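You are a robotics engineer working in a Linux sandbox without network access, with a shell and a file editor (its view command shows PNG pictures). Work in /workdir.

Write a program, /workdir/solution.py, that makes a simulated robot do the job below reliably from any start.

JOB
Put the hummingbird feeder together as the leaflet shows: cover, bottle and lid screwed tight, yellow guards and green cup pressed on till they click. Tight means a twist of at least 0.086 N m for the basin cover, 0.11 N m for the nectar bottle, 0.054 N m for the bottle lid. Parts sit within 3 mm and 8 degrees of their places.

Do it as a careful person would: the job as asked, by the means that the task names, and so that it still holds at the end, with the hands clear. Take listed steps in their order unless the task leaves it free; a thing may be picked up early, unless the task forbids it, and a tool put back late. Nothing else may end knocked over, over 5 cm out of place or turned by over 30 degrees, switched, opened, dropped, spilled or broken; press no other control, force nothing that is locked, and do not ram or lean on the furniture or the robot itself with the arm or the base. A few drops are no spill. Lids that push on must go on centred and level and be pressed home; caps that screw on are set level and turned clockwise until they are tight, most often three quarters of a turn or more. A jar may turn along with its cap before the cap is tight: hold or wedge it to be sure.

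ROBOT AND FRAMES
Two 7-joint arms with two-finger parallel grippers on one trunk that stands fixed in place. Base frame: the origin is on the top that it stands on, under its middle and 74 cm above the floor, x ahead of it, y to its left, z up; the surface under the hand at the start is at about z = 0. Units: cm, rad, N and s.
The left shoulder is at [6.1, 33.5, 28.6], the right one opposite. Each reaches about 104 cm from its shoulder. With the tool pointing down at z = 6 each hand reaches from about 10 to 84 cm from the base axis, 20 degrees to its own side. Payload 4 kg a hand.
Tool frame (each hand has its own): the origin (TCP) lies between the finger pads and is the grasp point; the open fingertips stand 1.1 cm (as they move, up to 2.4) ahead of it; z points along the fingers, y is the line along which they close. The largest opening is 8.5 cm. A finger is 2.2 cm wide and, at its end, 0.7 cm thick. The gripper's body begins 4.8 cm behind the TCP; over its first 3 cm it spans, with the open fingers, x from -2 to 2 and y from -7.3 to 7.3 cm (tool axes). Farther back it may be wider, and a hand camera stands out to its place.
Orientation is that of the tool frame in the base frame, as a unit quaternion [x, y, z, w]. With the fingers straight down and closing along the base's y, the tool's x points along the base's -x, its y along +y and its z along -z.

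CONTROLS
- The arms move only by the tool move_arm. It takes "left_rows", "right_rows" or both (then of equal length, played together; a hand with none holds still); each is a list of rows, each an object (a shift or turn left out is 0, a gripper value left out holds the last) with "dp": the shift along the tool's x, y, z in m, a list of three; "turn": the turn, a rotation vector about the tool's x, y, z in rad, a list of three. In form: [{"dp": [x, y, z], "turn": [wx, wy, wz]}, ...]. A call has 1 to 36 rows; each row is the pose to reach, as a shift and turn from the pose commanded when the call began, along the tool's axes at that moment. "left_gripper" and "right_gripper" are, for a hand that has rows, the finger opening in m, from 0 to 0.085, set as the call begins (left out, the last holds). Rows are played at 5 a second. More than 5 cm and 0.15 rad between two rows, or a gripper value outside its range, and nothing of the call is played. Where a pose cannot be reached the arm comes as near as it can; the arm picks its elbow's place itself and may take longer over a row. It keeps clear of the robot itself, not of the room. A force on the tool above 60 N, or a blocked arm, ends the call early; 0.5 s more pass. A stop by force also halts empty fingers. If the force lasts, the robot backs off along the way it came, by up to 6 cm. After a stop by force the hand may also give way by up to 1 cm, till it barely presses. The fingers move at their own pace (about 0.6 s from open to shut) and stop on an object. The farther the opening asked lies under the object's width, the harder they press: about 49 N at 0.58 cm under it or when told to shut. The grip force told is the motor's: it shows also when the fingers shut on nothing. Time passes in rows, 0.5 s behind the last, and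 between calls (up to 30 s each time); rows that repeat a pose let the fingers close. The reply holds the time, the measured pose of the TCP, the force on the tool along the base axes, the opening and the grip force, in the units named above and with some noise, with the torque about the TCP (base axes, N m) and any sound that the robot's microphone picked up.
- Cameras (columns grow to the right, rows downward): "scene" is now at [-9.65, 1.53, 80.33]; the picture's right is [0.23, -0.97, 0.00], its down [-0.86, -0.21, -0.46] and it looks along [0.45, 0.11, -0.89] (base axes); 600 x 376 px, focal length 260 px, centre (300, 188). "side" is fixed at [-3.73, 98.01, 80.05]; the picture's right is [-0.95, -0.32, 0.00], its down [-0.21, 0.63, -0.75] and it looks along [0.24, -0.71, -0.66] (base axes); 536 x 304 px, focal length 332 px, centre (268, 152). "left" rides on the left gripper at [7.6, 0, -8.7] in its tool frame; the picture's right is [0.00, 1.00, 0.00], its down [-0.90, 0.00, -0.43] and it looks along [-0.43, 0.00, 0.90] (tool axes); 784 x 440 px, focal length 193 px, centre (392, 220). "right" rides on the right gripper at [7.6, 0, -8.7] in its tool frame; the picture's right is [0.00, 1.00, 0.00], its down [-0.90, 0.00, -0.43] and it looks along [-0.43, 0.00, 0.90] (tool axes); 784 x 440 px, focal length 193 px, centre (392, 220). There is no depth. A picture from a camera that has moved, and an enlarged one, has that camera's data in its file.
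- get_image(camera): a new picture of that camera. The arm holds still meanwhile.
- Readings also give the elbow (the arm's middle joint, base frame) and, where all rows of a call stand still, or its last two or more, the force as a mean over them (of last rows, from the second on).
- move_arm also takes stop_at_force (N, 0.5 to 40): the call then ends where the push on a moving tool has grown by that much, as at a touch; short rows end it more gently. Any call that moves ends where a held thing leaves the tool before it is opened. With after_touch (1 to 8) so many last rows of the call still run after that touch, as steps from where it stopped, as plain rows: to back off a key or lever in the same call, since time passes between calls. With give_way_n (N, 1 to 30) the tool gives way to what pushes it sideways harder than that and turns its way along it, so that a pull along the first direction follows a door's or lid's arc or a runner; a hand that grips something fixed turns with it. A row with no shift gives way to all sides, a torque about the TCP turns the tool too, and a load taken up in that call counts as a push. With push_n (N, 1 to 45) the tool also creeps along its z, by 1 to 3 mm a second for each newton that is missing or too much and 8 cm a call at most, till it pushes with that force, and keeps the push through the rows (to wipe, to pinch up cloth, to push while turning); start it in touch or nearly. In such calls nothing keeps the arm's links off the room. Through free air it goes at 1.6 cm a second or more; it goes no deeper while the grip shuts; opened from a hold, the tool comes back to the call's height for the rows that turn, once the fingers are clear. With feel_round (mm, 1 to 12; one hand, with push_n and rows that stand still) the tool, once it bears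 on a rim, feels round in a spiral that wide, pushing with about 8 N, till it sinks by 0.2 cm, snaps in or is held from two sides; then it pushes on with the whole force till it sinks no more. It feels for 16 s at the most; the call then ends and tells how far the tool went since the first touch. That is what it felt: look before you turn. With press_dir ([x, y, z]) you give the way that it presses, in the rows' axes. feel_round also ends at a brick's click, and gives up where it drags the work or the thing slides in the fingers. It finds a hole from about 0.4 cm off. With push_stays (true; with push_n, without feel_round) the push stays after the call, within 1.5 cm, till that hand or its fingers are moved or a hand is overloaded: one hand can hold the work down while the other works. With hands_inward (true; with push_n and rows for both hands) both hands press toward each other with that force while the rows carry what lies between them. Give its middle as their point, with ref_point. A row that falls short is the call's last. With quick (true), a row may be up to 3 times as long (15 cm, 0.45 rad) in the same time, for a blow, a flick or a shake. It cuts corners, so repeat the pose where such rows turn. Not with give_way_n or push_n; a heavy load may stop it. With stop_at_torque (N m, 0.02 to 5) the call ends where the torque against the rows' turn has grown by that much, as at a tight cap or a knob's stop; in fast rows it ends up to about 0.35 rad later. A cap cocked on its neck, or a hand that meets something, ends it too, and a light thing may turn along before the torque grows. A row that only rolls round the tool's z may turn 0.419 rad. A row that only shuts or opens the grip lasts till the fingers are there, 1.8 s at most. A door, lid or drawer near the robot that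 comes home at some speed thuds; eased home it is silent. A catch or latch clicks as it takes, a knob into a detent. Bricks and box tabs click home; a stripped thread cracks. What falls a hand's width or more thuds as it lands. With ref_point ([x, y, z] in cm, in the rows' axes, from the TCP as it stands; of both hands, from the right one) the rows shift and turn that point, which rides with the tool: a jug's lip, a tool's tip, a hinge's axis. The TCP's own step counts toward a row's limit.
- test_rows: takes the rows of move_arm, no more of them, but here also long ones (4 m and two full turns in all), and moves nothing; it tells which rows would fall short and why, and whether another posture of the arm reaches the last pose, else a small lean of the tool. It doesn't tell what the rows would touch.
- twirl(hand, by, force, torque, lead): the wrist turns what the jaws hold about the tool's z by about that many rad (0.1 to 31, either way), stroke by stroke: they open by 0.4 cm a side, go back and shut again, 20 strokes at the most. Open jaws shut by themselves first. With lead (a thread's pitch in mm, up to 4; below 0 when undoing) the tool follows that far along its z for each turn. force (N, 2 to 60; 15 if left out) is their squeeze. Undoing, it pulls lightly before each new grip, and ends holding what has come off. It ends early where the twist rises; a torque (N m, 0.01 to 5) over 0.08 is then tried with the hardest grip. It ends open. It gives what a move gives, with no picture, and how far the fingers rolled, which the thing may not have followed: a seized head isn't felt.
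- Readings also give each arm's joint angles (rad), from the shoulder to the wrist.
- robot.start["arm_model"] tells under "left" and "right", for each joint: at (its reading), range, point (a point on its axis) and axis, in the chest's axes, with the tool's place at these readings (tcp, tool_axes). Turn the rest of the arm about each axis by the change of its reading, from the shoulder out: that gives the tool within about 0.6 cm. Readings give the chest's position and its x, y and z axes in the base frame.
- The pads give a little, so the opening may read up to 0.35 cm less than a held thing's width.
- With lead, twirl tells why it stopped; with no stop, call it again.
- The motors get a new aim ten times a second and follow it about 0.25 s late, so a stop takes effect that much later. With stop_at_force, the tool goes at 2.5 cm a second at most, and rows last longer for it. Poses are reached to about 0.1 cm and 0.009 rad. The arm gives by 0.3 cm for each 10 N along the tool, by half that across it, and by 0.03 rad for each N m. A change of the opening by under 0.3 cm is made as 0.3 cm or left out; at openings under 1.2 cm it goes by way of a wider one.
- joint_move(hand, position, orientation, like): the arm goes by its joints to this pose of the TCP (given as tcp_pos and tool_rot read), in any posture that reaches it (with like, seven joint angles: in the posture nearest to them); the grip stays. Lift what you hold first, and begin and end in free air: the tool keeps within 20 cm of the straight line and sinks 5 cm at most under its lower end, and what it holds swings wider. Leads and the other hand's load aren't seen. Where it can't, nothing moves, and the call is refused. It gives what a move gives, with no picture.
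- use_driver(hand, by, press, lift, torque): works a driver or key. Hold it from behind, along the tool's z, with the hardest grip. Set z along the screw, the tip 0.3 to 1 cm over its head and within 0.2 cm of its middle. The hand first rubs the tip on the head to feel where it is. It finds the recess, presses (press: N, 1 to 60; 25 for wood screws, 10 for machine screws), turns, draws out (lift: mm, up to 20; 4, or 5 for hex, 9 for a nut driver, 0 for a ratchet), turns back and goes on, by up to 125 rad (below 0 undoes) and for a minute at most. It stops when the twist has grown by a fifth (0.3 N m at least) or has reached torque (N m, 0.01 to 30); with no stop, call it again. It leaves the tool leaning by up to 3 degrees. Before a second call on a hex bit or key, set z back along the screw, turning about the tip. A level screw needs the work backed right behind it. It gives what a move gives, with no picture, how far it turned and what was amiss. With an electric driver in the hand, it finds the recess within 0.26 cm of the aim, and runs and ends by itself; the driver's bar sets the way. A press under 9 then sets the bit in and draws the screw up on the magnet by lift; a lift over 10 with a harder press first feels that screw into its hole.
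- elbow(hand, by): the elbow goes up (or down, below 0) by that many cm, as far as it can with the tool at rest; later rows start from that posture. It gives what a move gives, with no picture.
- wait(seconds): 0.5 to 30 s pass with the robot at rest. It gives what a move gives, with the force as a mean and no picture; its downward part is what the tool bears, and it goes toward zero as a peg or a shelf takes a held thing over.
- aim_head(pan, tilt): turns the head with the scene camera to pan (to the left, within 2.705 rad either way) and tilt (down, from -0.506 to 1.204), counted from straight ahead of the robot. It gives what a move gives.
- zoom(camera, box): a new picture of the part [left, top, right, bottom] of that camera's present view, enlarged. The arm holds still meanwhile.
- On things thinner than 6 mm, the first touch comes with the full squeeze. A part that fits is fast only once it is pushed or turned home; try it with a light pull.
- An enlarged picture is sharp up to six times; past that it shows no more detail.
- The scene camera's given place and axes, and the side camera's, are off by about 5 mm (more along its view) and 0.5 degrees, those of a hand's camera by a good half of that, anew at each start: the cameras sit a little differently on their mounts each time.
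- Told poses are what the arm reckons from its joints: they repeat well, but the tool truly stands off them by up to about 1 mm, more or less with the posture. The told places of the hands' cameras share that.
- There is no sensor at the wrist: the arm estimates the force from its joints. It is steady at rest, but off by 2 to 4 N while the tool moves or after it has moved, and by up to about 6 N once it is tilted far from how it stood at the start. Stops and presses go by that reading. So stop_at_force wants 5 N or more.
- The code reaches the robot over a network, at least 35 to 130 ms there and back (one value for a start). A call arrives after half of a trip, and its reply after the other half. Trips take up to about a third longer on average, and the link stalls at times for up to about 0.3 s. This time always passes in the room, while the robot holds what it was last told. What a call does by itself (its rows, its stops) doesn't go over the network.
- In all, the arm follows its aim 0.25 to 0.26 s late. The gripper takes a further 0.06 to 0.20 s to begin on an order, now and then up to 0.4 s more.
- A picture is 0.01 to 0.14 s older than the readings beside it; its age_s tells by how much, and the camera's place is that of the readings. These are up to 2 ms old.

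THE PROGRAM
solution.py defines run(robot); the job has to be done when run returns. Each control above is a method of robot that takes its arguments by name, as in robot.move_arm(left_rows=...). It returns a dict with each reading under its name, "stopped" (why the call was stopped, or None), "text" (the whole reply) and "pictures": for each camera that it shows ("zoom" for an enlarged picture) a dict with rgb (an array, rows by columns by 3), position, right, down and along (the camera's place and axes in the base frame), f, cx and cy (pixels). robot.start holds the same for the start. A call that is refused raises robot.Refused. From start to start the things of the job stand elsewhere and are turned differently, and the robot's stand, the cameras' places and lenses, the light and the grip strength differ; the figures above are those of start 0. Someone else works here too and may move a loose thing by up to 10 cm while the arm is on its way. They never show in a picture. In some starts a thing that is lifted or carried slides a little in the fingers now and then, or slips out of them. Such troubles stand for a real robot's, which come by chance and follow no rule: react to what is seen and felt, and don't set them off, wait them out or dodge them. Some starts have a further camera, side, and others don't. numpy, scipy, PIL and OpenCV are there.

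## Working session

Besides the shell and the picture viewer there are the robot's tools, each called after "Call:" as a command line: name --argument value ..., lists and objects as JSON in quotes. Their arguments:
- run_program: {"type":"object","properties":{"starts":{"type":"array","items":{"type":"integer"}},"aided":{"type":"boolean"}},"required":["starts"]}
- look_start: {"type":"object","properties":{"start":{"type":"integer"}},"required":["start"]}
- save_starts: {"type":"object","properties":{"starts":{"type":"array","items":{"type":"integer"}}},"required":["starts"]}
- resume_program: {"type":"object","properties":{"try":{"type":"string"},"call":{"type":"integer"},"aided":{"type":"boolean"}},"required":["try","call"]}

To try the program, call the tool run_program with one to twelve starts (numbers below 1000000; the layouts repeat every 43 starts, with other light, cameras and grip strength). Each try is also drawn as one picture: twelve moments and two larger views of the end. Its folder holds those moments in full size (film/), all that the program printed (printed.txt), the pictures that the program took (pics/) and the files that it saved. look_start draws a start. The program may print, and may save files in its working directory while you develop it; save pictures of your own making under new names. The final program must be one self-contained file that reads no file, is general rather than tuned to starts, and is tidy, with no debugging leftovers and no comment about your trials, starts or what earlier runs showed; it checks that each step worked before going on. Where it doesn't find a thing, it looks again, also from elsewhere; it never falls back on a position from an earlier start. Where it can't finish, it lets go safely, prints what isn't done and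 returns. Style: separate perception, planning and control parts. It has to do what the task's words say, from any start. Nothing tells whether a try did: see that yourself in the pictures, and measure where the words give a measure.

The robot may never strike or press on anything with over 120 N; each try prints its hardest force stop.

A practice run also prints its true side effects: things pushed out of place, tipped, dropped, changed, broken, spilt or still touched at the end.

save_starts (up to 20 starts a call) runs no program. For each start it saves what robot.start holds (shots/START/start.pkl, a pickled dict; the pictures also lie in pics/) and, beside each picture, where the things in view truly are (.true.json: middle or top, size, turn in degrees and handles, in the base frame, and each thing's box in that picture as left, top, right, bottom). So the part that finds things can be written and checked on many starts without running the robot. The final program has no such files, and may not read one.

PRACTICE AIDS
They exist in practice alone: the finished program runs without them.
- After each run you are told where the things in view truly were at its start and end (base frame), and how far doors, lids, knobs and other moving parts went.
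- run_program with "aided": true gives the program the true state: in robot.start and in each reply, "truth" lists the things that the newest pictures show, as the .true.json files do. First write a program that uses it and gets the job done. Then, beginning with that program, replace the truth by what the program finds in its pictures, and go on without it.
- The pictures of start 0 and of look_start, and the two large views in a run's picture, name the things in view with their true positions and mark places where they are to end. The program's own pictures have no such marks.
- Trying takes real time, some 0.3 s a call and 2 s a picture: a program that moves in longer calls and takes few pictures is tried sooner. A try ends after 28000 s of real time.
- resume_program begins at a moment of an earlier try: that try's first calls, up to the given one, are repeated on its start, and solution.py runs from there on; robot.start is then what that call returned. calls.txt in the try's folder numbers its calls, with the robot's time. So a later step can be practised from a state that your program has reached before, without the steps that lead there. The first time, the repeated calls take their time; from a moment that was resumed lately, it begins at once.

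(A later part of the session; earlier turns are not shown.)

```bash
cd /workdir && sed -n 300,560p src/45_planner.py && cat src/50_control.py
```

```text
            costs += self.effort(hand, postures) + extra
            moves += [Move(hand, inverse(thing.pose) @ tools[i], costs[i]) for i in np.flatnonzero(costs < HOPELESS)]
        return sorted(moves, key=lambda move: move.cost)

    def floor_room(self, spots, ignored):
        """The distance from spots on the table to the nearest thing, and to the nearest fixture."""
        things = [t.floor_distance(spots) for t in self.scene.obstacles() if t not in ignored]
        fixtures = [norm((spots - s)[:, :2]) - LINK_RADIUS for s in self.scene.shoulders]
        fixtures += [norm(spots) - 7.5, self.scene.leaflet_distance(spots)]
        return np.min(things + [np.full(len(spots), 99.0)], axis=0), np.min(fixtures, axis=0)

    def spots(self, inset):
        spots = level_grid(np.arange(-100, 100, 2.0), 0).reshape(-1, 3)
        return spots[self.scene.outside(spots) < -inset]

    def reach(self, hand, spots):
        return norm((spots - self.arms[hand].kinematics.shoulder)[..., :2])

    def sites(self, basin):
        """Places at which to build the feeder, the basin's own first, and their costs."""
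        spots = np.vstack([basin.place * (1, 1, 0), self.spots(14)])
        moved = np.arange(len(spots)) > 0
        room, fixed_room = self.floor_room(spots, [basin] + self.scene.loose(RING))
        works = {hand: np.abs(self.reach(hand, spots) - 46.5) < 16.5 for hand in HANDS}
        cost = 1.5 * moved + 0.8 * np.maximum(12 - room, 0) + 0.4 * np.maximum(15 - fixed_room, 0)
        cost += 0.01 * norm(spots - basin.place)
        for thing in self.scene.things:
            if thing.kind not in (BASIN, BLOCK, BOTTLE, MOAT):
                handy = np.any([works[hand] & (abs(self.reach(hand, thing.place) - 48) < 22 + thing.kind.grip[0])
                                for hand in HANDS], axis=0)
                cost += (3.0 if thing.kind is SEAL else 1.0) * ~handy
        fits = (room > 9.3) & (fixed_room > 11.5) & (works["left"] | works["right"]) & (spots[:, 0] > 5)
        fits &= ~moved | (self.floor_room(spots, [basin])[0] > 8)
        return spots, np.where(fits, cost, np.inf)

    @property
    def site_hands(self):
        """The hands that can work on the feeder."""
        if not self.scene.mounted:
            return HANDS
        off = {hand: abs(self.reach(hand, self.scene.site) - 46.5) for hand in HANDS}
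        return [hand for hand in HANDS if off[hand] <= max(18, min(off.values()))]

    def clear_basin(self, basin):
        """A move that brings the basin to a better site, or None."""
        spots, costs = self.sites(basin)
        takes, better = self.takes(basin, HANDS, upright_tool=True), costs < costs[0]
        moves = [move for hand in HANDS for take in [take for take in takes if take.hand == hand][:2]
                 for move in self.set_downs(basin, take, np.eye(4), spots[better], 2 * costs[better])[:1]]
        return min(moves, key=lambda move: move.cost, default=None)

    def set_downs(self, thing, move, attitude, spots=None, spot_costs=0.0, most=300):
        """Moves that set a thing down in an attitude, turned any way, at handy spots; best first."""
        kind, kinematics = thing.kind, self.arms[move.hand].kinematics
        lying, lift = tilt_of(attitude) > 0.3, finger_lift(attitude @ move.grasp, kind)
        if not lets_down(attitude @ move.grasp, kind):
            return []
        if spots is None:
            extent = np.hypot(kind.radius, kind.height / 2) if lying else kind.radius
            spots = self.spots(extent + 6)
            room = np.minimum(*self.floor_room(spots, [thing])) - extent
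            if lying:
                handy = np.min([np.abs(self.reach(hand, spots) - 48) for hand in HANDS], axis=0) - 8
            else:
                handy = np.min([np.abs(self.reach(hand, spots) - 47) for hand in self.site_hands], axis=0) - 17
            spot_costs = 0.6 * np.maximum(6 - room, 0) + np.maximum(handy, 0) + 0.02 * norm(spots - thing.middle)
            spot_costs += 0.2 * np.maximum(10 - spots[:, 0], 0)
            spots, spot_costs = spots[room > 1.2], spot_costs[room > 1.2]
        centred = shift(*-(attitude[:3, 2] * kind.height / 2 + attitude[:3, 3]) * (1, 1, 0)) @ attitude
        goals = np.array([turn(z=yaw) @ centred for yaw in np.arange(12) * np.pi / 6])[None].repeat(len(spots), 0)
        goals[..., :3, 3] += spots[:, None]
        costs = (np.zeros((12, len(spots))) + spot_costs).T.ravel()
        goals = goals.reshape(-1, 4, 4)
        tools = shift(z=lift) @ goals @ move.grasp
        wrist = tools[:, :3, 3] - kinematics.hand * tools[:, :3, 2]
        usable = (self.reach(move.hand, wrist) > 24) & (norm(wrist - kinematics.shoulder) < 70)
        usable = np.flatnonzero(usable & (self.scene.wall_distance(wrist) > LINK_RADIUS))
        chosen = usable[np.argsort(costs[usable], kind="stable")[:2 * most]]
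        chosen = chosen[::max(1, len(chosen) // most)]
        if not len(chosen):
            return []
        stages = [backed_off(tools[chosen], rise) for rise in (5, 0)]
        _, strain = self.assess(move.hand, stages, opening_for(kind), target=thing)
        total = move.cost + strain + costs[chosen] + 1.5 * lean_of(tools[chosen]) + 3 * lift
        return [Move(move.hand, move.grasp, total[i], goals[chosen[i]])
                for i in np.argsort(total) if np.isfinite(total[i])]

    def shifts(self, thing, stand_up):
        """Moves that set a thing down in various other places, standing or on its side; best first."""
        def attitude(move):
            return np.eye(4) if stand_up else laid_down(thing.kind, move.grasp)

        def awkwardness(move):
            tool = attitude(move) @ move.grasp
            if not lets_down(tool, thing.kind):
                return np.inf
            return 2.5 * lean_of(tool) + 3 * finger_lift(tool, thing.kind) - 0.4 * stand_up * move.grasp[2, 3]

        takes = sorted(self.takes(thing, HANDS), key=lambda move: move.cost + awkwardness(move))
        moves, distinct = [], []
        for hand in HANDS:
            for move in [move for move in takes if move.hand == hand][:3]:
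                moves += self.set_downs(thing, move, attitude(move))[:60]
        for move in sorted(moves, key=lambda move: move.cost + 0.8 * awkwardness(move)):
            if all(norm(move.goal[:3, 3] - other.goal[:3, 3]) + 8 * norm(move.goal[:3, 2] - other.goal[:3, 2]) > 7
                   for other in distinct):
                distinct.append(move)
        return distinct

    def next_move(self, thing, depth=3):
        """The first move of the shortest chain that ends with the thing upright under an upright
        tool of a hand that works at the site, or None."""
        for steps in range(depth):
            move = self.chain(thing, steps)
            if move:
                return move
        return None

    def chain(self, thing, steps):
        if not steps:
            return next(iter(self.takes(thing, self.site_hands, upright_tool=True)), None)
        now = thing.pose
        for move in self.shifts(thing, stand_up=thing.upright or steps == 1)[:8]:
            thing.pose = end_pose(thing.kind, move.goal)
            leads_on = self.chain(thing, steps - 1)
            thing.pose = now
            if leads_on:
                return move
        return None

    def feeder_push(self, thing):
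        """A hand, its tool's pose at the perch ring and the push that takes the feeder away
        from a thing that lies too close to it; or None."""
        site = self.scene.site
        if not self.scene.fitted(COVER) or thing.middle[2] > RING.seat + 0.5 or thing.floor_distance(site) > RING.radius + 4:
            return None
        yaws = azimuth(site - thing.middle) + np.linspace(-1.1, 1.1, 9)
        ways = np.array([heading(yaw) for yaw in yaws])
        starts = np.array([pointing_down(site - (RING.radius + PAD_HALF_WIDTH + PUSH_GAP) * way + (1.85 + tip_reach(PUSH_OPENING)) * UP, yaw)
                           for way, yaw in zip(ways, yaws)])
        goals = site + PUSH_LENGTH * ways
        room, fixed_room = self.floor_room(goals, self.scene.mounted + [thing])
        crowding = np.maximum(12 - room, 0) + 2 * np.maximum(12 - fixed_room, 0) - 0.7 * thing.floor_distance(goals)
        crowding += 2 * np.maximum(self.scene.outside(goals) + 12, 0)
        crowding += np.maximum(np.min([np.abs(self.reach(hand, goals) - 46.5) for hand in HANDS], axis=0) - 16, 0)
        choice = self.cheapest([shift(z=5) @ starts, starts], PUSH_OPENING, crowding)
        return choice and (choice[0], starts[choice[1]], (PUSH_LENGTH + PUSH_GAP) * ways[choice[1]])

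    def nudge(self, thing):
        """A hand, the pose of its shut fingers beside a thing that can't be taken, and the push that
        brings the thing more into the open; or None."""
        surface, size = apply(thing.pose, thing.kind.surface), max(thing.kind.radius, thing.kind.height / 2)
        low, top = max(surface[:, 2].min(), 0), min(surface[:, 2].max(), thing.middle[2] + 2)
        starts, pushes, costs = [], [], []
        for way in map(heading, np.arange(12) * np.pi / 6):
            behind = ((thing.middle - surface) @ way).max() + PAD_HALF_WIDTH + PUSH_GAP / 2
            passed = thing.middle * (1, 1, 0) + np.outer(np.linspace(2, PUSH_LENGTH, 3), way)
            room = np.min([*self.floor_room(passed, [thing]), -self.scene.outside(passed)], axis=0)
            far = max(min(self.reach(hand, passed[-1]) for hand in HANDS) - 55, 0)
            crowding = np.maximum(size + 8 - room, 0).mean() + far + 3 * sum(way @ old > 0.9 for old in self.nudges[-3:])
            for share, yaw, lean in product((0.3, 0.65), np.arange(8) * np.pi / 4, (0, -0.5, 0.5, -0.9, 0.9)):
                tip = (thing.middle - behind * way) * (1, 1, 0) + (low + share * (top - low) + abs(lean)) * UP
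                starts.append(pointing_down(tip, azimuth(way) + yaw, lean) @ shift(z=-tip_reach(0)))
                pushes.append((behind + PUSH_LENGTH - size) * way)
                costs.append(crowding + 2 * share + 2 * abs(lean) + 0.5 * abs(np.sin(yaw)) + 2 * abs(np.sin(2 * yaw)))
        starts, sweeps = np.array(starts), np.array([shift(*push / 3) for push in pushes])
        stages = [backed_off(starts, 5)] + [np.linalg.matrix_power(sweeps, thirds) @ starts for thirds in range(4)]
        choice = self.cheapest(stages, 0.0, np.array(costs), thing)
        return choice and (choice[0], starts[choice[1]], pushes[choice[1]])

    def levelling(self, seal):
        """For a seal that hangs aslant on the neck: a hand, the pose in which it takes the seal by its sides,
        and that in which it has laid it level with the low side drawn against the neck; or None."""
        tilt, high = tilt_of(seal.pose), -unit(seal.pose[:3, 2] * (1, 1, 0))
        level = self.scene.site + 0.2 * high + (FITTINGS[SEAL].rim - 0.2) * UP
        motion = shift(*level) @ turn(*tilt * np.cross(UP, high)) @ shift(*-seal.middle)
        ways = np.array(list(product((1, -1), (0, -0.3, 0.3), np.arange(5) / 4)))
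        tools = np.array([pointing_down(seal.middle, azimuth(side * high) + skew, side * share * tilt)
                          for side, skew, share in ways]) @ shift(z=0.5 - tip_reach(2 * SEAL.radius))
        stages = [shift(z=rise) @ poses for rise, poses in ((4, tools), (2, tools), (2, motion @ tools))]
        choice = self.cheapest(stages, SEAL_RELEASE, 10 * np.abs(ways[:, 1]) + 4 * np.abs(ways[:, 2] - 0.5))
        return choice and (choice[0], tools[choice[1]], motion @ tools[choice[1]])

    def posture_for(self, hand, pose, opening, load=None):
        """The best posture for a tool pose, or None."""
        postures, costs = self.assess(hand, [pose[None]], opening, load, least=-0.3)
        return postures[0] if np.isfinite(costs[0]) else None

    def viewpoint(self, place):
        """The hand and the tool's pose from which a camera best looks down on a place, or None."""
        poses = np.array([pointing_down(place + rise * UP, yaw) @ shift(x=-6) for rise in (10, 18, 28)
                          for yaw in np.arange(12) * np.pi / 6])
        choice = self.cheapest([poses], FULL_OPENING, 0.1 * poses[:, 2, 3])
        return choice and (choice[0], poses[choice[1]])

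    def viewpoint_pair(self, place, least_rise):
        """A hand and two poses of its tool from which the camera looks down on a place from either side, or None."""
        ways = np.array(list(product(least_rise + np.array([0, 5, 12]), np.arange(12) * np.pi / 6, (0, -0.45, 0.45, -0.8))))
        pairs = [np.array([pointing_down(place, yaw, lean) @ shift(-5, side * 0.4 * (rise + 9), -rise)
                           for rise, yaw, lean in ways]) for side in (-1, 1)]
        choice = self.cheapest(pairs, FULL_OPENING, 0.2 * ways[:, 0] + 7 * np.abs(ways[:, 2]))
        return choice and (choice[0], [poses[choice[1]] for poses in pairs])

    def delivery(self, hand, thing, grasp, seats, fitting, opening):
        """The tool's pose with the thing over one of the seats, at the table's level, or None."""
        kind, kinematics = thing.kind, self.arms[hand].kinematics
        middle = self.scene.site
        tools, extra = [], []
        for seat in seats:
            yaws = np.arange(24) * np.pi / 12
            if kind.count > 1:
                yaws = azimuth(middle - seat) + np.array([0, -0.3, 0.3, np.pi, np.pi - 0.3, np.pi + 0.3])
            elif kind is SEAL:
                yaws = azimuth(self.scene.ports()[0] - middle) + (np.arange(4) + 0.5) * np.pi / 2
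            tools += [over_seat(seat, grasp, yaw) for yaw in yaws]
            extra += [0.6 * (1 - heading(yaw) @ unit((middle - seat) * (1, 1, 0))) * (kind.count > 1) for yaw in yaws]
        tools = np.array(tools)
        stages = [fitting.lookout(tools), shift(z=fitting.rim + LOOK_GAP) @ tools]
        postures, costs = self.assess(hand, stages, opening, apply(inverse(grasp), kind.surface))
        seated, reached = kinematics.refine(postures, shift(z=kind.seat) @ tools)
        costs += np.where(reached & (kinematics.slack(seated) > 0.07), 0, np.inf) + extra + self.effort(hand, postures)
        if fitting.thread:
            costs += 1.5 * np.maximum(3.8 - kinematics.roll_room(seated, 1), 0)
            costs += 1.5 * np.maximum(0.8 - kinematics.roll_room(seated, -1), 0)
        return tools[np.argmin(costs)] if np.isfinite(costs.min()) else None

    def route(self, hand, goal, opening, load=None):
        """Postures by which an arm gets from where it is to the goal posture, or None."""
        kinematics, start = self.arms[hand].kinematics, self.arms[hand].joints
        ends = np.array([start, goal])
        room = self.gaps(hand, ends, opening, load)

        def advance(a, b):
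            """The last posture with room enough on the straight way from a to b."""
            path = np.linspace(a, b, 3 + int(np.abs(b - a).max() / 0.04))
            needed = np.minimum(2.0, (room - 0.25 + 4 * np.abs(path[:, None] - ends).max(axis=2)).min(axis=1))
            blocked = np.flatnonzero(self.gaps(hand, path, opening, load) < needed)
            return path[max(blocked[0] - 2, 0)] if len(blocked) else b

        tools = kinematics.forward(ends)[0]
        inward = unit((kinematics.shoulder - tools[:, :3, 3]) * (1, 1, 0))
        options = [[]]
        for rise, back in ((3, 0), (7, 0), (13, 0), (22, 0), (7, 10), (15, 10), (25, 15), (35, 10)):
            raised = tools.copy()
            raised[:, :3, 3] += rise * UP + back * inward
            vias, reached = kinematics.refine(ends, raised, rounds=8)
            vias = list(vias[reached & (kinematics.slack(vias) > 0.03)])
            options += [[via] for via in vias] + [vias] * (len(vias) == 2)
        for vias in options:
            if all(advance(a, b) is b for a, b in zip([start, *vias], [*vias, goal])):
                return [*vias, goal]
        usual = np.array([start, goal, self.park_posture(hand)])
        aims = np.random.uniform(usual.min(axis=0) - 0.6, usual.max(axis=0) + 0.6, (1500, 7))
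        aims = aims[(kinematics.slack(aims) > 0.1) & (kinematics.forward(aims)[0][:, 2, 3] > 12)]
        return grow_route(start, goal, aims[:500], advance)
# ======================================================================================
# Control: the link to the robot, the arms and the cameras
# ======================================================================================

class Trouble(Exception):
    """A step did not work out."""


class Refusal(Trouble):
    """The robot would not do what it was asked, or there is no way to do it."""


class Slip(Trouble):
    """What a hand held has left it."""


class Impasse(Trouble):
    """Trying again would do harm."""


class Link:
    """Calls the robot, and keeps its latest readings and a count of the clicks that it heard."""

    def __init__(self, robot):
        self.robot, self.readings = robot, dict(robot.start)
        self.clicks = 0

    def call(self, control, **arguments):
        try:
            reply = getattr(self.robot, control)(**arguments)
        except self.robot.Refused as refusal:
            raise Refusal(f"{control} was refused: {refusal}") from refusal
        self.readings.update(reply)
        self.clicks += any(line.startswith("heard") and ("snap" in line or "click" in line)
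                           for line in reply["text"].splitlines())
        return reply


class Arm:
    """The motions of one arm."""

    def __init__(self, link, hand):
        self.link, self.hand = link, hand
        self.kinematics = Kinematics(link.readings["arm_model"][hand], shift(*link.readings["chest position"]))
        self.bumps, self.carrying = [], False

    def reading(self, name):
        return np.array(self.link.readings[f"{self.hand}_{name}"], float)

    @property
    def pose(self):
        pose = shift(*self.reading("tcp_pos"))
        pose[:3, :3] = Rotation.from_quat(self.reading("tool_rot")).as_matrix()
        return pose

    @property
    def joints(self):
        return self.reading("joint angles")

    @property
    def opening(self):
        return float(self.reading("grip_width"))

    def step_to(self, pose):
        """The shift and the turn from the tool to a pose, along the tool's axes."""
        way = inverse(self.pose) @ pose
        return np.append(way[:3, 3], rotation_vector(way))

    def rows(self, steps):
        return {f"{self.hand}_rows": [{"dp": (step[:3] / 100).tolist(), "turn": step[3:].tolist()} for step in steps]}

    def aim(self, posture, pose):
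        return {"hand": self.hand, "position": pose[:3, 3].tolist(), "like": posture.tolist(),
                "orientation": Rotation.from_matrix(pose[:3, :3]).as_quat().tolist()}

    def move(self, control, **arguments):
        """Makes a move and tells whether it was stopped. An arm that meets the room goes back."""
        posture, pose = self.joints, self.pose
        reply = self.link.call(control, **arguments)
        if "leant on" in reply["text"] or "outside" in (reply["stopped"] or ""):
            self.bumps.append(self.joints)
            if control == "joint_move":
                self.link.call(control, **self.aim(posture, pose))
            else:
                self.link.call(control, **self.rows(np.outer(np.arange(1, 25) / 24, self.step_to(pose))))
            raise Trouble(f"the {self.hand} arm met something")
        if self.carrying and "left the tool" in (reply["stopped"] or ""):
            self.carrying = False
            raise Slip(f"what the {self.hand} hand held slipped out of it")
        return bool(reply["stopped"])

    def play(self, steps, opening=None, **options):
        """Plays rows of (shift, turn) and tells whether they were stopped."""
        if opening is not None:
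            options[f"{self.hand}_gripper"] = float(np.clip(opening, 0, FULL_OPENING)) / 100
        return self.move("move_arm", **self.rows(steps), **options)

    def stay(self, rows, **options):
        return self.play(np.zeros((rows, 6)), **options)

    def glide(self, pose, pace=2.5, **options):
        """Goes straight to a pose, by about pace a row."""
        step = self.step_to(pose)
        rows = min(36, 1 + int(max(norm(step[:3]) / pace, norm(step[3:]) / 0.13)))
        return self.play(np.outer(np.arange(1, rows + 1) / rows, step), **options)

    def feel_to(self, pose, pace=0.4, force=8.0):
        """Goes straight toward a pose until it touches something, and tells how far it fell short.
        The force reading is coarse, so a touch counts only if it repeats."""
        short = np.inf
        for _ in range(4):
            stopped = self.glide(pose, pace, stop_at_force=force)
            before, short = short, norm(self.step_to(pose)[:3])
            if not stopped or before - short < 0.15:
                break
        return short

    def settle(self, pose, lead):
        """Brings the point at lead ahead of the TCP finely into place. The joints stick a little,
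        so each correction comes with a dwindling wobble."""
        self.glide(pose, 1.0)
        for attempt in range(10):
            step = self.step_to(pose)
            if norm((step[:3] + np.cross(step[3:], lead * UP))[:2]) < 0.035 + 0.003 * attempt * np.sqrt(lead):
                return
            wobble = [0.06 * (4 - i) * heading(2.1 * i + attempt) for i in range(5)]
            self.play(step / 2 + np.pad(wobble, ((0, 0), (0, 3))))

    def roll(self, angle, pace, pause=0, **options):
        rows = 1 + int(abs(angle) / pace)
        angles = np.append(np.zeros(pause), np.arange(1, rows + 1) / rows * angle)
        return self.play(np.outer(angles, np.eye(6)[5]), **options)

    def swing(self, posture, pose=None):
        """Goes by the joints to a posture, or to a pose near it. If the robot finds no way,
        it goes in halves, and short pieces in a straight line."""
        pose = self.kinematics.forward(posture)[0][0] if pose is None else pose
        try:
            self.move("joint_move", **self.aim(posture, pose))
        except Refusal:
            before = np.abs(posture - self.joints).max()
            if before < 0.4:
                self.glide(pose)
                if norm(self.step_to(pose)[:3]) > 1:
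                    raise
            else:
                self.swing((self.joints + posture) / 2)
                if np.abs(posture - self.joints).max() > 0.8 * before:
                    raise
                self.swing(posture, pose)

    def grip(self, opening):
        if abs(opening - self.opening) > 0.3:
            self.stay(2 + int(abs(opening - self.opening) / 1.5), opening=opening)

    def ease_off(self):
        self.stay(3, push_n=3)


class Eyes:
    """Takes pictures, and makes views of them in which the robot and the leaflet are in the way."""

    def __init__(self, link, arms, scene):
        self.link, self.arms, self.scene = link, arms, scene
        pictures = link.readings["pictures"]
        self.sizes = {camera: np.array(pictures[camera]["rgb"].shape[1::-1])
                      for camera in ("scene", *HANDS, "side") if camera in pictures}
        self.lenses = {hand: View(pictures[hand]).moved(inverse(arms[hand].pose)) for hand in HANDS}
        self.mounts = {}

    def zoom(self, camera, low, high):
        frame = [int(value) for value in (*low, *high)]
        return self.link.call("zoom", camera=camera, box=frame)["pictures"]["zoom"]

    def zoom_on(self, hand, points):
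        """A picture from a hand that frames some points, given in the tool frame."""
        size, pixels = self.sizes[hand], self.lenses[hand].project(points)
        low = np.clip(pixels.min(axis=0), 0, size - 60)
        return self.zoom(hand, low, np.clip(pixels.max(axis=0), low + 60, size))

    def calibrate(self, hand):
        """Learns from its view of the open fingers where on the hand the camera really sits."""
        arm = self.arms[hand]
        if hand in self.mounts:
            return
        opening = arm.opening
        arm.grip(FULL_OPENING)
        view = View(self.zoom_on(hand, np.vstack(pad_linings(FULL_OPENING + 1.5)) * (2, 1, 1)))
        offset = fit_pads(view, arm.pose, arm.opening)
        if offset is not None:
            self.mounts[hand] = apply(inverse(arm.pose), view.place)[0] - offset
        arm.grip(opening)

    def view_of(self, camera, picture):
        view, robot = View(picture), list(TRUNK[:3])
        for hand, arm in self.arms.items():
            robot += arm.kinematics.capsules(arm.joints)[:1 if hand == camera else None]
            if hand == camera:
                view.place = apply(arm.pose, self.mounts.get(hand, self.lenses[hand].place))[0]
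                view.hide(gripper_pieces(arm.opening), arm.pose, 0.003 if hand in self.mounts else 0.03)
        view.hide([capsule_piece(*capsule) for capsule in robot])
        self.scene.hide_leaflet(view)
        return view

    def frame(self, hand, points):
        """A close view of some points."""
        return self.view_of(hand, self.zoom_on(hand, apply(inverse(self.arms[hand].pose), points)))

    def look(self, hand, middle, radius, height=3.0):
        """A close view of an upright cylinder of space."""
        return self.frame(hand, lathe((radius, 0), (radius, height), at=middle, sides=12))

    def glance(self, camera):
        return self.view_of(camera, self.link.call("get_image", camera=camera)["pictures"][camera])

    def panorama(self, camera, whole):
        """The table as far as a camera's whole view shows it, pieced together from four enlarged pictures."""
        points = apply(self.scene.table, level_grid(np.linspace(-1, 1, 41), 0).reshape(-1, 3) * (*TABLE_HALVES, 0))
        pixels = whole.project(points[whole.depth(points) > 1])
        pixels = pixels[whole.shows(pixels)]
        if len(pixels) < 20:
            return whole
        low = np.maximum(pixels.min(axis=0) - 8, 0).astype(int)
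        half = (np.minimum(pixels.max(axis=0) + 8, self.sizes[camera]).astype(int) - low) // 2
        tiles = [self.zoom(camera, low + half * at, low + half * at + half) for at in np.ndindex(2, 2)]
        centres = np.array([(tile["cx"], tile["cy"]) for tile in tiles])
        corners, size = np.int32(np.rint(centres[0] - centres)), self.sizes[camera]
        rgb = np.zeros((*(corners[-1] + size)[::-1], 3), np.float32)
        for tile, (x, y) in zip(tiles, corners):
            middle = whole.centre + (size / 2 - (tile["cx"], tile["cy"])) * whole.focal / tile["f"]
            part = cv2.getRectSubPix(whole.rgb, tuple(np.int32(size * whole.focal / tile["f"])), tuple(middle))
            rgb[y:y + size[1], x:x + size[0]] = tile["rgb"] * part.mean(axis=(0, 1)) / tile["rgb"].mean(axis=(0, 1))
        return self.view_of(camera, {**tiles[0], "rgb": rgb})
```

```bash
cd /workdir && cat src/55_handler.py
```

```text
# ======================================================================================
# Control: finding, taking, carrying and setting down
# ======================================================================================

HEAD_AIMS = ((0.0, 1.1), (0.5, 1.0), (-0.5, 1.0))
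STRAY_RANGE = 22.0


class Handler:
    """Moves things about, one hand at a time; the other arm stays parked."""

    def __init__(self, link):
        self.link = link
        self.arms = {hand: Arm(link, hand) for hand in HANDS}
        self.scene = Scene([arm.kinematics.shoulder for arm in self.arms.values()])
        self.eyes = Eyes(link, self.arms, self.scene)
        self.planner = Planner(self.scene, self.arms)
        self.arm = self.arms[HANDS[0]]
        self.grasp = None
        self.overviews = [self.eyes.view_of(camera, link.readings["pictures"][camera]) for camera in self.eyes.sizes]

    @property
    def load(self):
        return apply(inverse(self.grasp), self.scene.held.kind.surface) if self.scene.held else None

    def follow(self, arm, posture, pose=None):
        route = self.planner.route(arm.hand, posture, arm.opening, self.load)
        try:
            if route is None:
                raise Refusal(f"the {arm.hand} arm has no clear way")
            for via in route[:-1]:
                arm.swing(via)
            arm.swing(posture, pose)
        except Refusal:
            arm.bumps.append(posture)
            raise

    def park(self, *hands):
        for hand in hands:
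            posture = self.planner.park_posture(hand)
            if np.abs(self.arms[hand].joints - posture).max() > 0.3:
                self.follow(self.arms[hand], posture)

    def use(self, hand):
        self.park(*[other for other in HANDS if other != hand])
        self.arm = self.arms[hand]

    def adopt(self, plan):
        """Uses the hand that a plan begins with, and returns the rest of the plan."""
        if plan is None:
            raise Trouble("neither arm has room")
        self.use(plan[0])
        return plan[1:]

    def travel(self, pose):
        arm = self.arm
        step = arm.step_to(pose)
        if norm(step[:3]) < 2.5 and norm(step[3:]) < 0.3:
            arm.glide(pose)
        else:
            posture = self.planner.posture_for(arm.hand, pose, arm.opening, self.load)
            if posture is None:
                raise Trouble(f"the {arm.hand} arm has no room at its goal")
            self.follow(arm, posture, pose)
        self.check_hold()
        if norm(arm.step_to(pose)[:3]) > 1:
            raise Trouble(f"the {arm.hand} arm was held up")

    def outlooks(self):
        """Moves the cameras to one place after another, and names those that then see the table anew."""
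        self.park(*HANDS)
        middle = 0.0 if self.scene.table is None else azimuth(self.scene.table[:3, 3] + (10, 0, 0))
        for number, (pan, tilt) in enumerate(HEAD_AIMS):
            self.link.call("aim_head", pan=float(middle + pan), tilt=tilt)
            yield ["scene"] if number else list(self.eyes.sizes)
        for hand in HANDS:
            for bearing in np.radians([-70, -35, 0, 35, 70]):
                place = self.arms[hand].kinematics.shoulder * (1, 1, 0) + 36 * heading(bearing) + 32 * UP
                pose = pointing_down(place, bearing)
                if self.scene.table is not None and self.planner.posture_for(hand, pose, FULL_OPENING) is not None:
                    self.use(hand)
                    self.travel(pose)
                    yield [hand, "scene"]

    def search(self, kind=None):
        """Takes stock of the table, from more and more places until a part of the kind shows or nothing is missing."""
        scene, views = self.scene, []
        for cameras in self.outlooks():
            wholes = [self.eyes.glance(camera) for camera in cameras]
            if self.overviews is not None:
                self.overviews += wholes
                if not scene.find_furniture(self.overviews):
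                    continue
                self.overviews = None
            fresh = [self.eyes.panorama(*pair) for pair in zip(cameras, wholes)]
            scene.survey(fresh, views)
            views = (views + fresh)[-6:]
            if scene.loose(kind) or not scene.missing():
                break
        if scene.table is None:
            raise Trouble("the table and the leaflet don't show")

    def sight(self, thing):
        """Looks at a thing from where the hand is, and around it if it has gone. Tells whether its pose is known."""
        kind, before = thing.kind, thing.middle
        size = kind.radius + kind.height / 2
        if thing.astray:
            return thing.examined and lies_as_thought(self.eyes.look(self.arm.hand, before - UP, size + 2), thing)
        for radius in (size + 6, 25):
            view = self.eyes.look(self.arm.hand, before * (1, 1, 0), radius)
            if thing in self.scene.update(view, before, radius, thing):
                return kind is not GUARD or norm(thing.middle - before) > 2.5 or lies_as_thought(view, thing)
        return False

    def look_at_feeder(self, radius=7.5, things=()):
        """A close view of the feeder's foot and of some things on or beside it."""
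        foot = lathe((radius, 1.5), (radius, 2.6), (6, 6.5), at=self.scene.site)
        return self.eyes.frame(self.arm.hand, np.vstack([foot] + [apply(t.pose, t.kind.surface) for t in things]))

    def view_pair(self, place, rise, radius):
        """Views of a place from two sides."""
        views = []
        for pose in self.adopt(self.planner.viewpoint_pair(place, rise))[0]:
            self.travel(pose)
            self.eyes.calibrate(self.arm.hand)
            views.append(self.eyes.look(self.arm.hand, place - 1.5 * UP, radius))
        return views

    def track_down(self, thing):
        """Seeks a thing round its last place, from above and then from close by, however it may lie."""
        scene, kind, middle = self.scene, thing.kind, thing.middle * (1, 1, 0)
        scene.refute(thing)
        size = max(kind.radius, kind.height - kind.blob[0])
        views = self.view_pair(middle, 22, STRAY_RANGE + size)
        for spot in scene.likely_spots(views, kind, middle, STRAY_RANGE)[:3]:
            found = scene.examine(self.view_pair(spot, 8 + size, size + 2.5), kind, spot)
            if found.score > FAIR_SCORE:
                thing.pose, thing.examined = found.pose, True
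                scene.things.append(scene.refuted.pop())
                return
        raise Trouble(f"the {kind.name} is not where it was")

    def confirm(self, thing):
        if not self.sight(thing):
            self.track_down(thing)

    def visit(self, thing):
        """Takes a close look at a thing."""
        self.travel(*self.adopt(self.planner.viewpoint(thing.middle)))
        self.eyes.calibrate(self.arm.hand)
        self.confirm(thing)

    def take(self, thing, choose):
        """Takes a thing by the move that choose plans, and returns that move."""
        seen = False
        for _ in range(7):
            move = choose()
            if move is None:
                return None
            self.use(move.hand)
            hover = backed_off(thing.pose @ move.grasp, hover_height(thing))
            step = self.arm.step_to(hover)
            if seen and norm(step[:3]) < 2.2 and norm(step[3:]) < 0.3:
                self.close_on(thing, move.grasp)
                return move
            self.arm.grip(opening_for(thing.kind))
            self.travel(hover)
            self.eyes.calibrate(move.hand)
            self.confirm(thing)
            seen = True
        raise Trouble(f"the {thing.kind.name} doesn't stay in place")

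    def close_on(self, thing, grasp):
        """Shuts the fingers on a thing and lifts it. If that fails, it takes a new look at how it lies."""
        arm, kind, tool = self.arm, thing.kind, thing.pose @ grasp
        hover = backed_off(tool, hover_height(thing))
        thing.examined, self.grasp = False, grasp
        self.planner.misses.append(tool)
        arm.glide(hover)
        arm.feel_to(backed_off(tool, 1.6), 0.5, 12)
        if arm.feel_to(tool, 0.4, 10) < 0.35:
            self.squeeze(kind)
        if not self.holds(kind):
            arm.grip(opening_for(kind))
            arm.glide(hover)
            self.track_down(thing)
            raise Trouble(f"the fingers missed the {kind.name}")
        across = 0.0 if kind.grip[0] else (inverse(arm.pose) @ thing.pose @ shift(z=kind.grip[1]))[1, 3]
        self.grasp = inverse(thing.pose) @ arm.pose @ shift(y=across)
        self.scene.held, arm.carrying = thing, True
        arm.glide(hover, 1.2)
        self.check_hold()
        self.planner.misses.pop()

    def squeeze(self, kind):
        width = width_of(kind, self.grasp)
        self.arm.stay(6, opening=width - (kind.squeeze if width > 1 else 0.9))

    def holds(self, kind):
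        """Whether the fingers bear on something as wide as a part of the kind."""
        width = width_of(kind, self.grasp)
        return max(width - 0.3, 0.1) < self.arm.opening < width + 0.35 and self.arm.reading("grasp_force") > 0.35

    def check_hold(self):
        """Makes sure that the fingers still have their load. The soft seal may be seen there though it isn't felt."""
        arm, thing = self.arm, self.scene.held
        if not thing:
            return
        thing.pose = arm.pose @ inverse(self.grasp)
        if not (self.holds(thing.kind) or thing.kind is SEAL and self.check_grasp(self.eyes.look(arm.hand, thing.place, 4))):
            arm.carrying = False
            raise Slip(f"the {thing.kind.name} slipped out of the fingers")

    def check_grasp(self, view):
        """Refits the held thing between the fingers; tells whether it shows there and hasn't slid outward.
        A white flower may barely show against the table, and is too thin to slide far."""
        thing, tool = self.scene.held, self.arm.pose
        firm, loose = (fit_held(view, thing.kind, tool, self.grasp, self.arm.opening, slide) for slide in (0.06, 1.0))
        slid = (loose.middle - firm.middle) @ tool[:3, 2] * (loose.score > firm.score - 0.03)
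        found = loose if abs(slid) > 0.33 and thing.kind is not FLOWER else firm
        if found.score > FAIR_SCORE:
            thing.pose, self.grasp = found.pose, inverse(found.pose) @ tool
        return thing.kind is FLOWER or found.score > FAIR_SCORE and slid < 0.33

    def let_go(self, rise):
        """Opens the fingers and draws them off the held thing."""
        thing, self.scene.held, self.arm.carrying = self.scene.held, None, False
        thing.pose = self.arm.pose @ inverse(self.grasp)
        self.arm.grip(SEAL_RELEASE if thing.kind is SEAL else opening_for(thing.kind))
        self.arm.glide(backed_off(self.arm.pose, rise), 1.2)

    def set_down(self, goal):
        """Sets the held thing down on the table in the goal pose."""
        arm, thing = self.arm, self.scene.held
        self.travel(backed_off(goal @ self.grasp, 5))
        view = self.eyes.look(arm.hand, goal[:3, 3], thing.kind.radius + 9, thing.kind.height + 5)
        self.check_grasp(view)
        self.scene.update(view, goal[:3, 3], 14)
        tool = shift(z=-0.2) @ goal @ self.grasp
        arm.glide(shift(z=4) @ tool)
        if arm.feel_to(shift(z=finger_lift(tool, thing.kind)) @ tool) > 1.2:
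            arm.glide(shift(z=5) @ tool)
            raise Trouble(f"something is in the way of the {thing.kind.name}")
        self.let_go(hover_height(thing) + 1)
        thing.pose = end_pose(thing.kind, goal)
        self.confirm(thing)

    def empty_hand(self):
        """Sets down what the hand still carries at a free spot, or tracks down what it has lost."""
        thing, move = self.scene.held, Move(self.arm.hand, self.grasp, 0.0)
        if thing and self.arm.carrying:
            moves = (self.planner.set_downs(thing, move, np.eye(4))
                     or self.planner.set_downs(thing, move, laid_down(thing.kind, self.grasp)))
            if not moves:
                raise Trouble(f"there is no room to put the {thing.kind.name} down")
            self.set_down(moves[0].goal)
        elif thing:
            self.let_go(3)
            self.track_down(thing)

    def lower_load(self):
        """Lowers what the hand holds, right where it is, until it bears on something, and lets go."""
        self.arm.feel_to(shift(z=-self.arm.pose[2, 3]) @ self.arm.pose, 0.5)
        self.let_go(8)

    def shove(self, plan, opening):
        """Pushes with the fingertips as planned, and returns the push as far as it was made."""
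        start, push = self.adopt(plan)
        arm = self.arm
        arm.grip(opening)
        self.travel(backed_off(start, 5))
        made = 0.0
        if arm.feel_to(start) < 0.4:
            made = norm(push) - arm.feel_to(shift(*push) @ start)
            arm.glide(shift(*-unit(push)) @ arm.pose)
        arm.glide(backed_off(arm.pose, 8))
        return made * unit(push)

    def make_room(self, thing):
        """For a thing that the fingers can't get round: pushes the feeder away from it, or it into the open."""
        scene, plan = self.scene, self.planner.feeder_push(thing)
        if plan:
            pushed = self.shove(plan, PUSH_OPENING)
            scene.carry_feeder(shift(*pushed - PUSH_GAP * unit(pushed)))
            scene.track_feeder(self.look_at_feeder(12).without(scene.tower))
        else:
            plan = self.planner.nudge(thing)
            if plan is None:
                raise Trouble(f"the {thing.kind.name} is out of reach")
            self.planner.nudges.append(unit(plan[2]))
            self.shove(plan, 0.0)
        self.track_down(thing)

    def fetch(self, thing):
        """Gets a thing upright into a hand that works on the feeder."""
        for _ in range(8):
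            move = self.take(thing, lambda: self.planner.next_move(thing))
            if move is None and thing.examined:
                self.make_room(thing)
            elif move is None:
                self.track_down(thing)
            elif move.goal is None:
                return
            else:
                self.set_down(move.goal)
        raise Trouble(f"the {thing.kind.name} can't be brought to the feeder")
```

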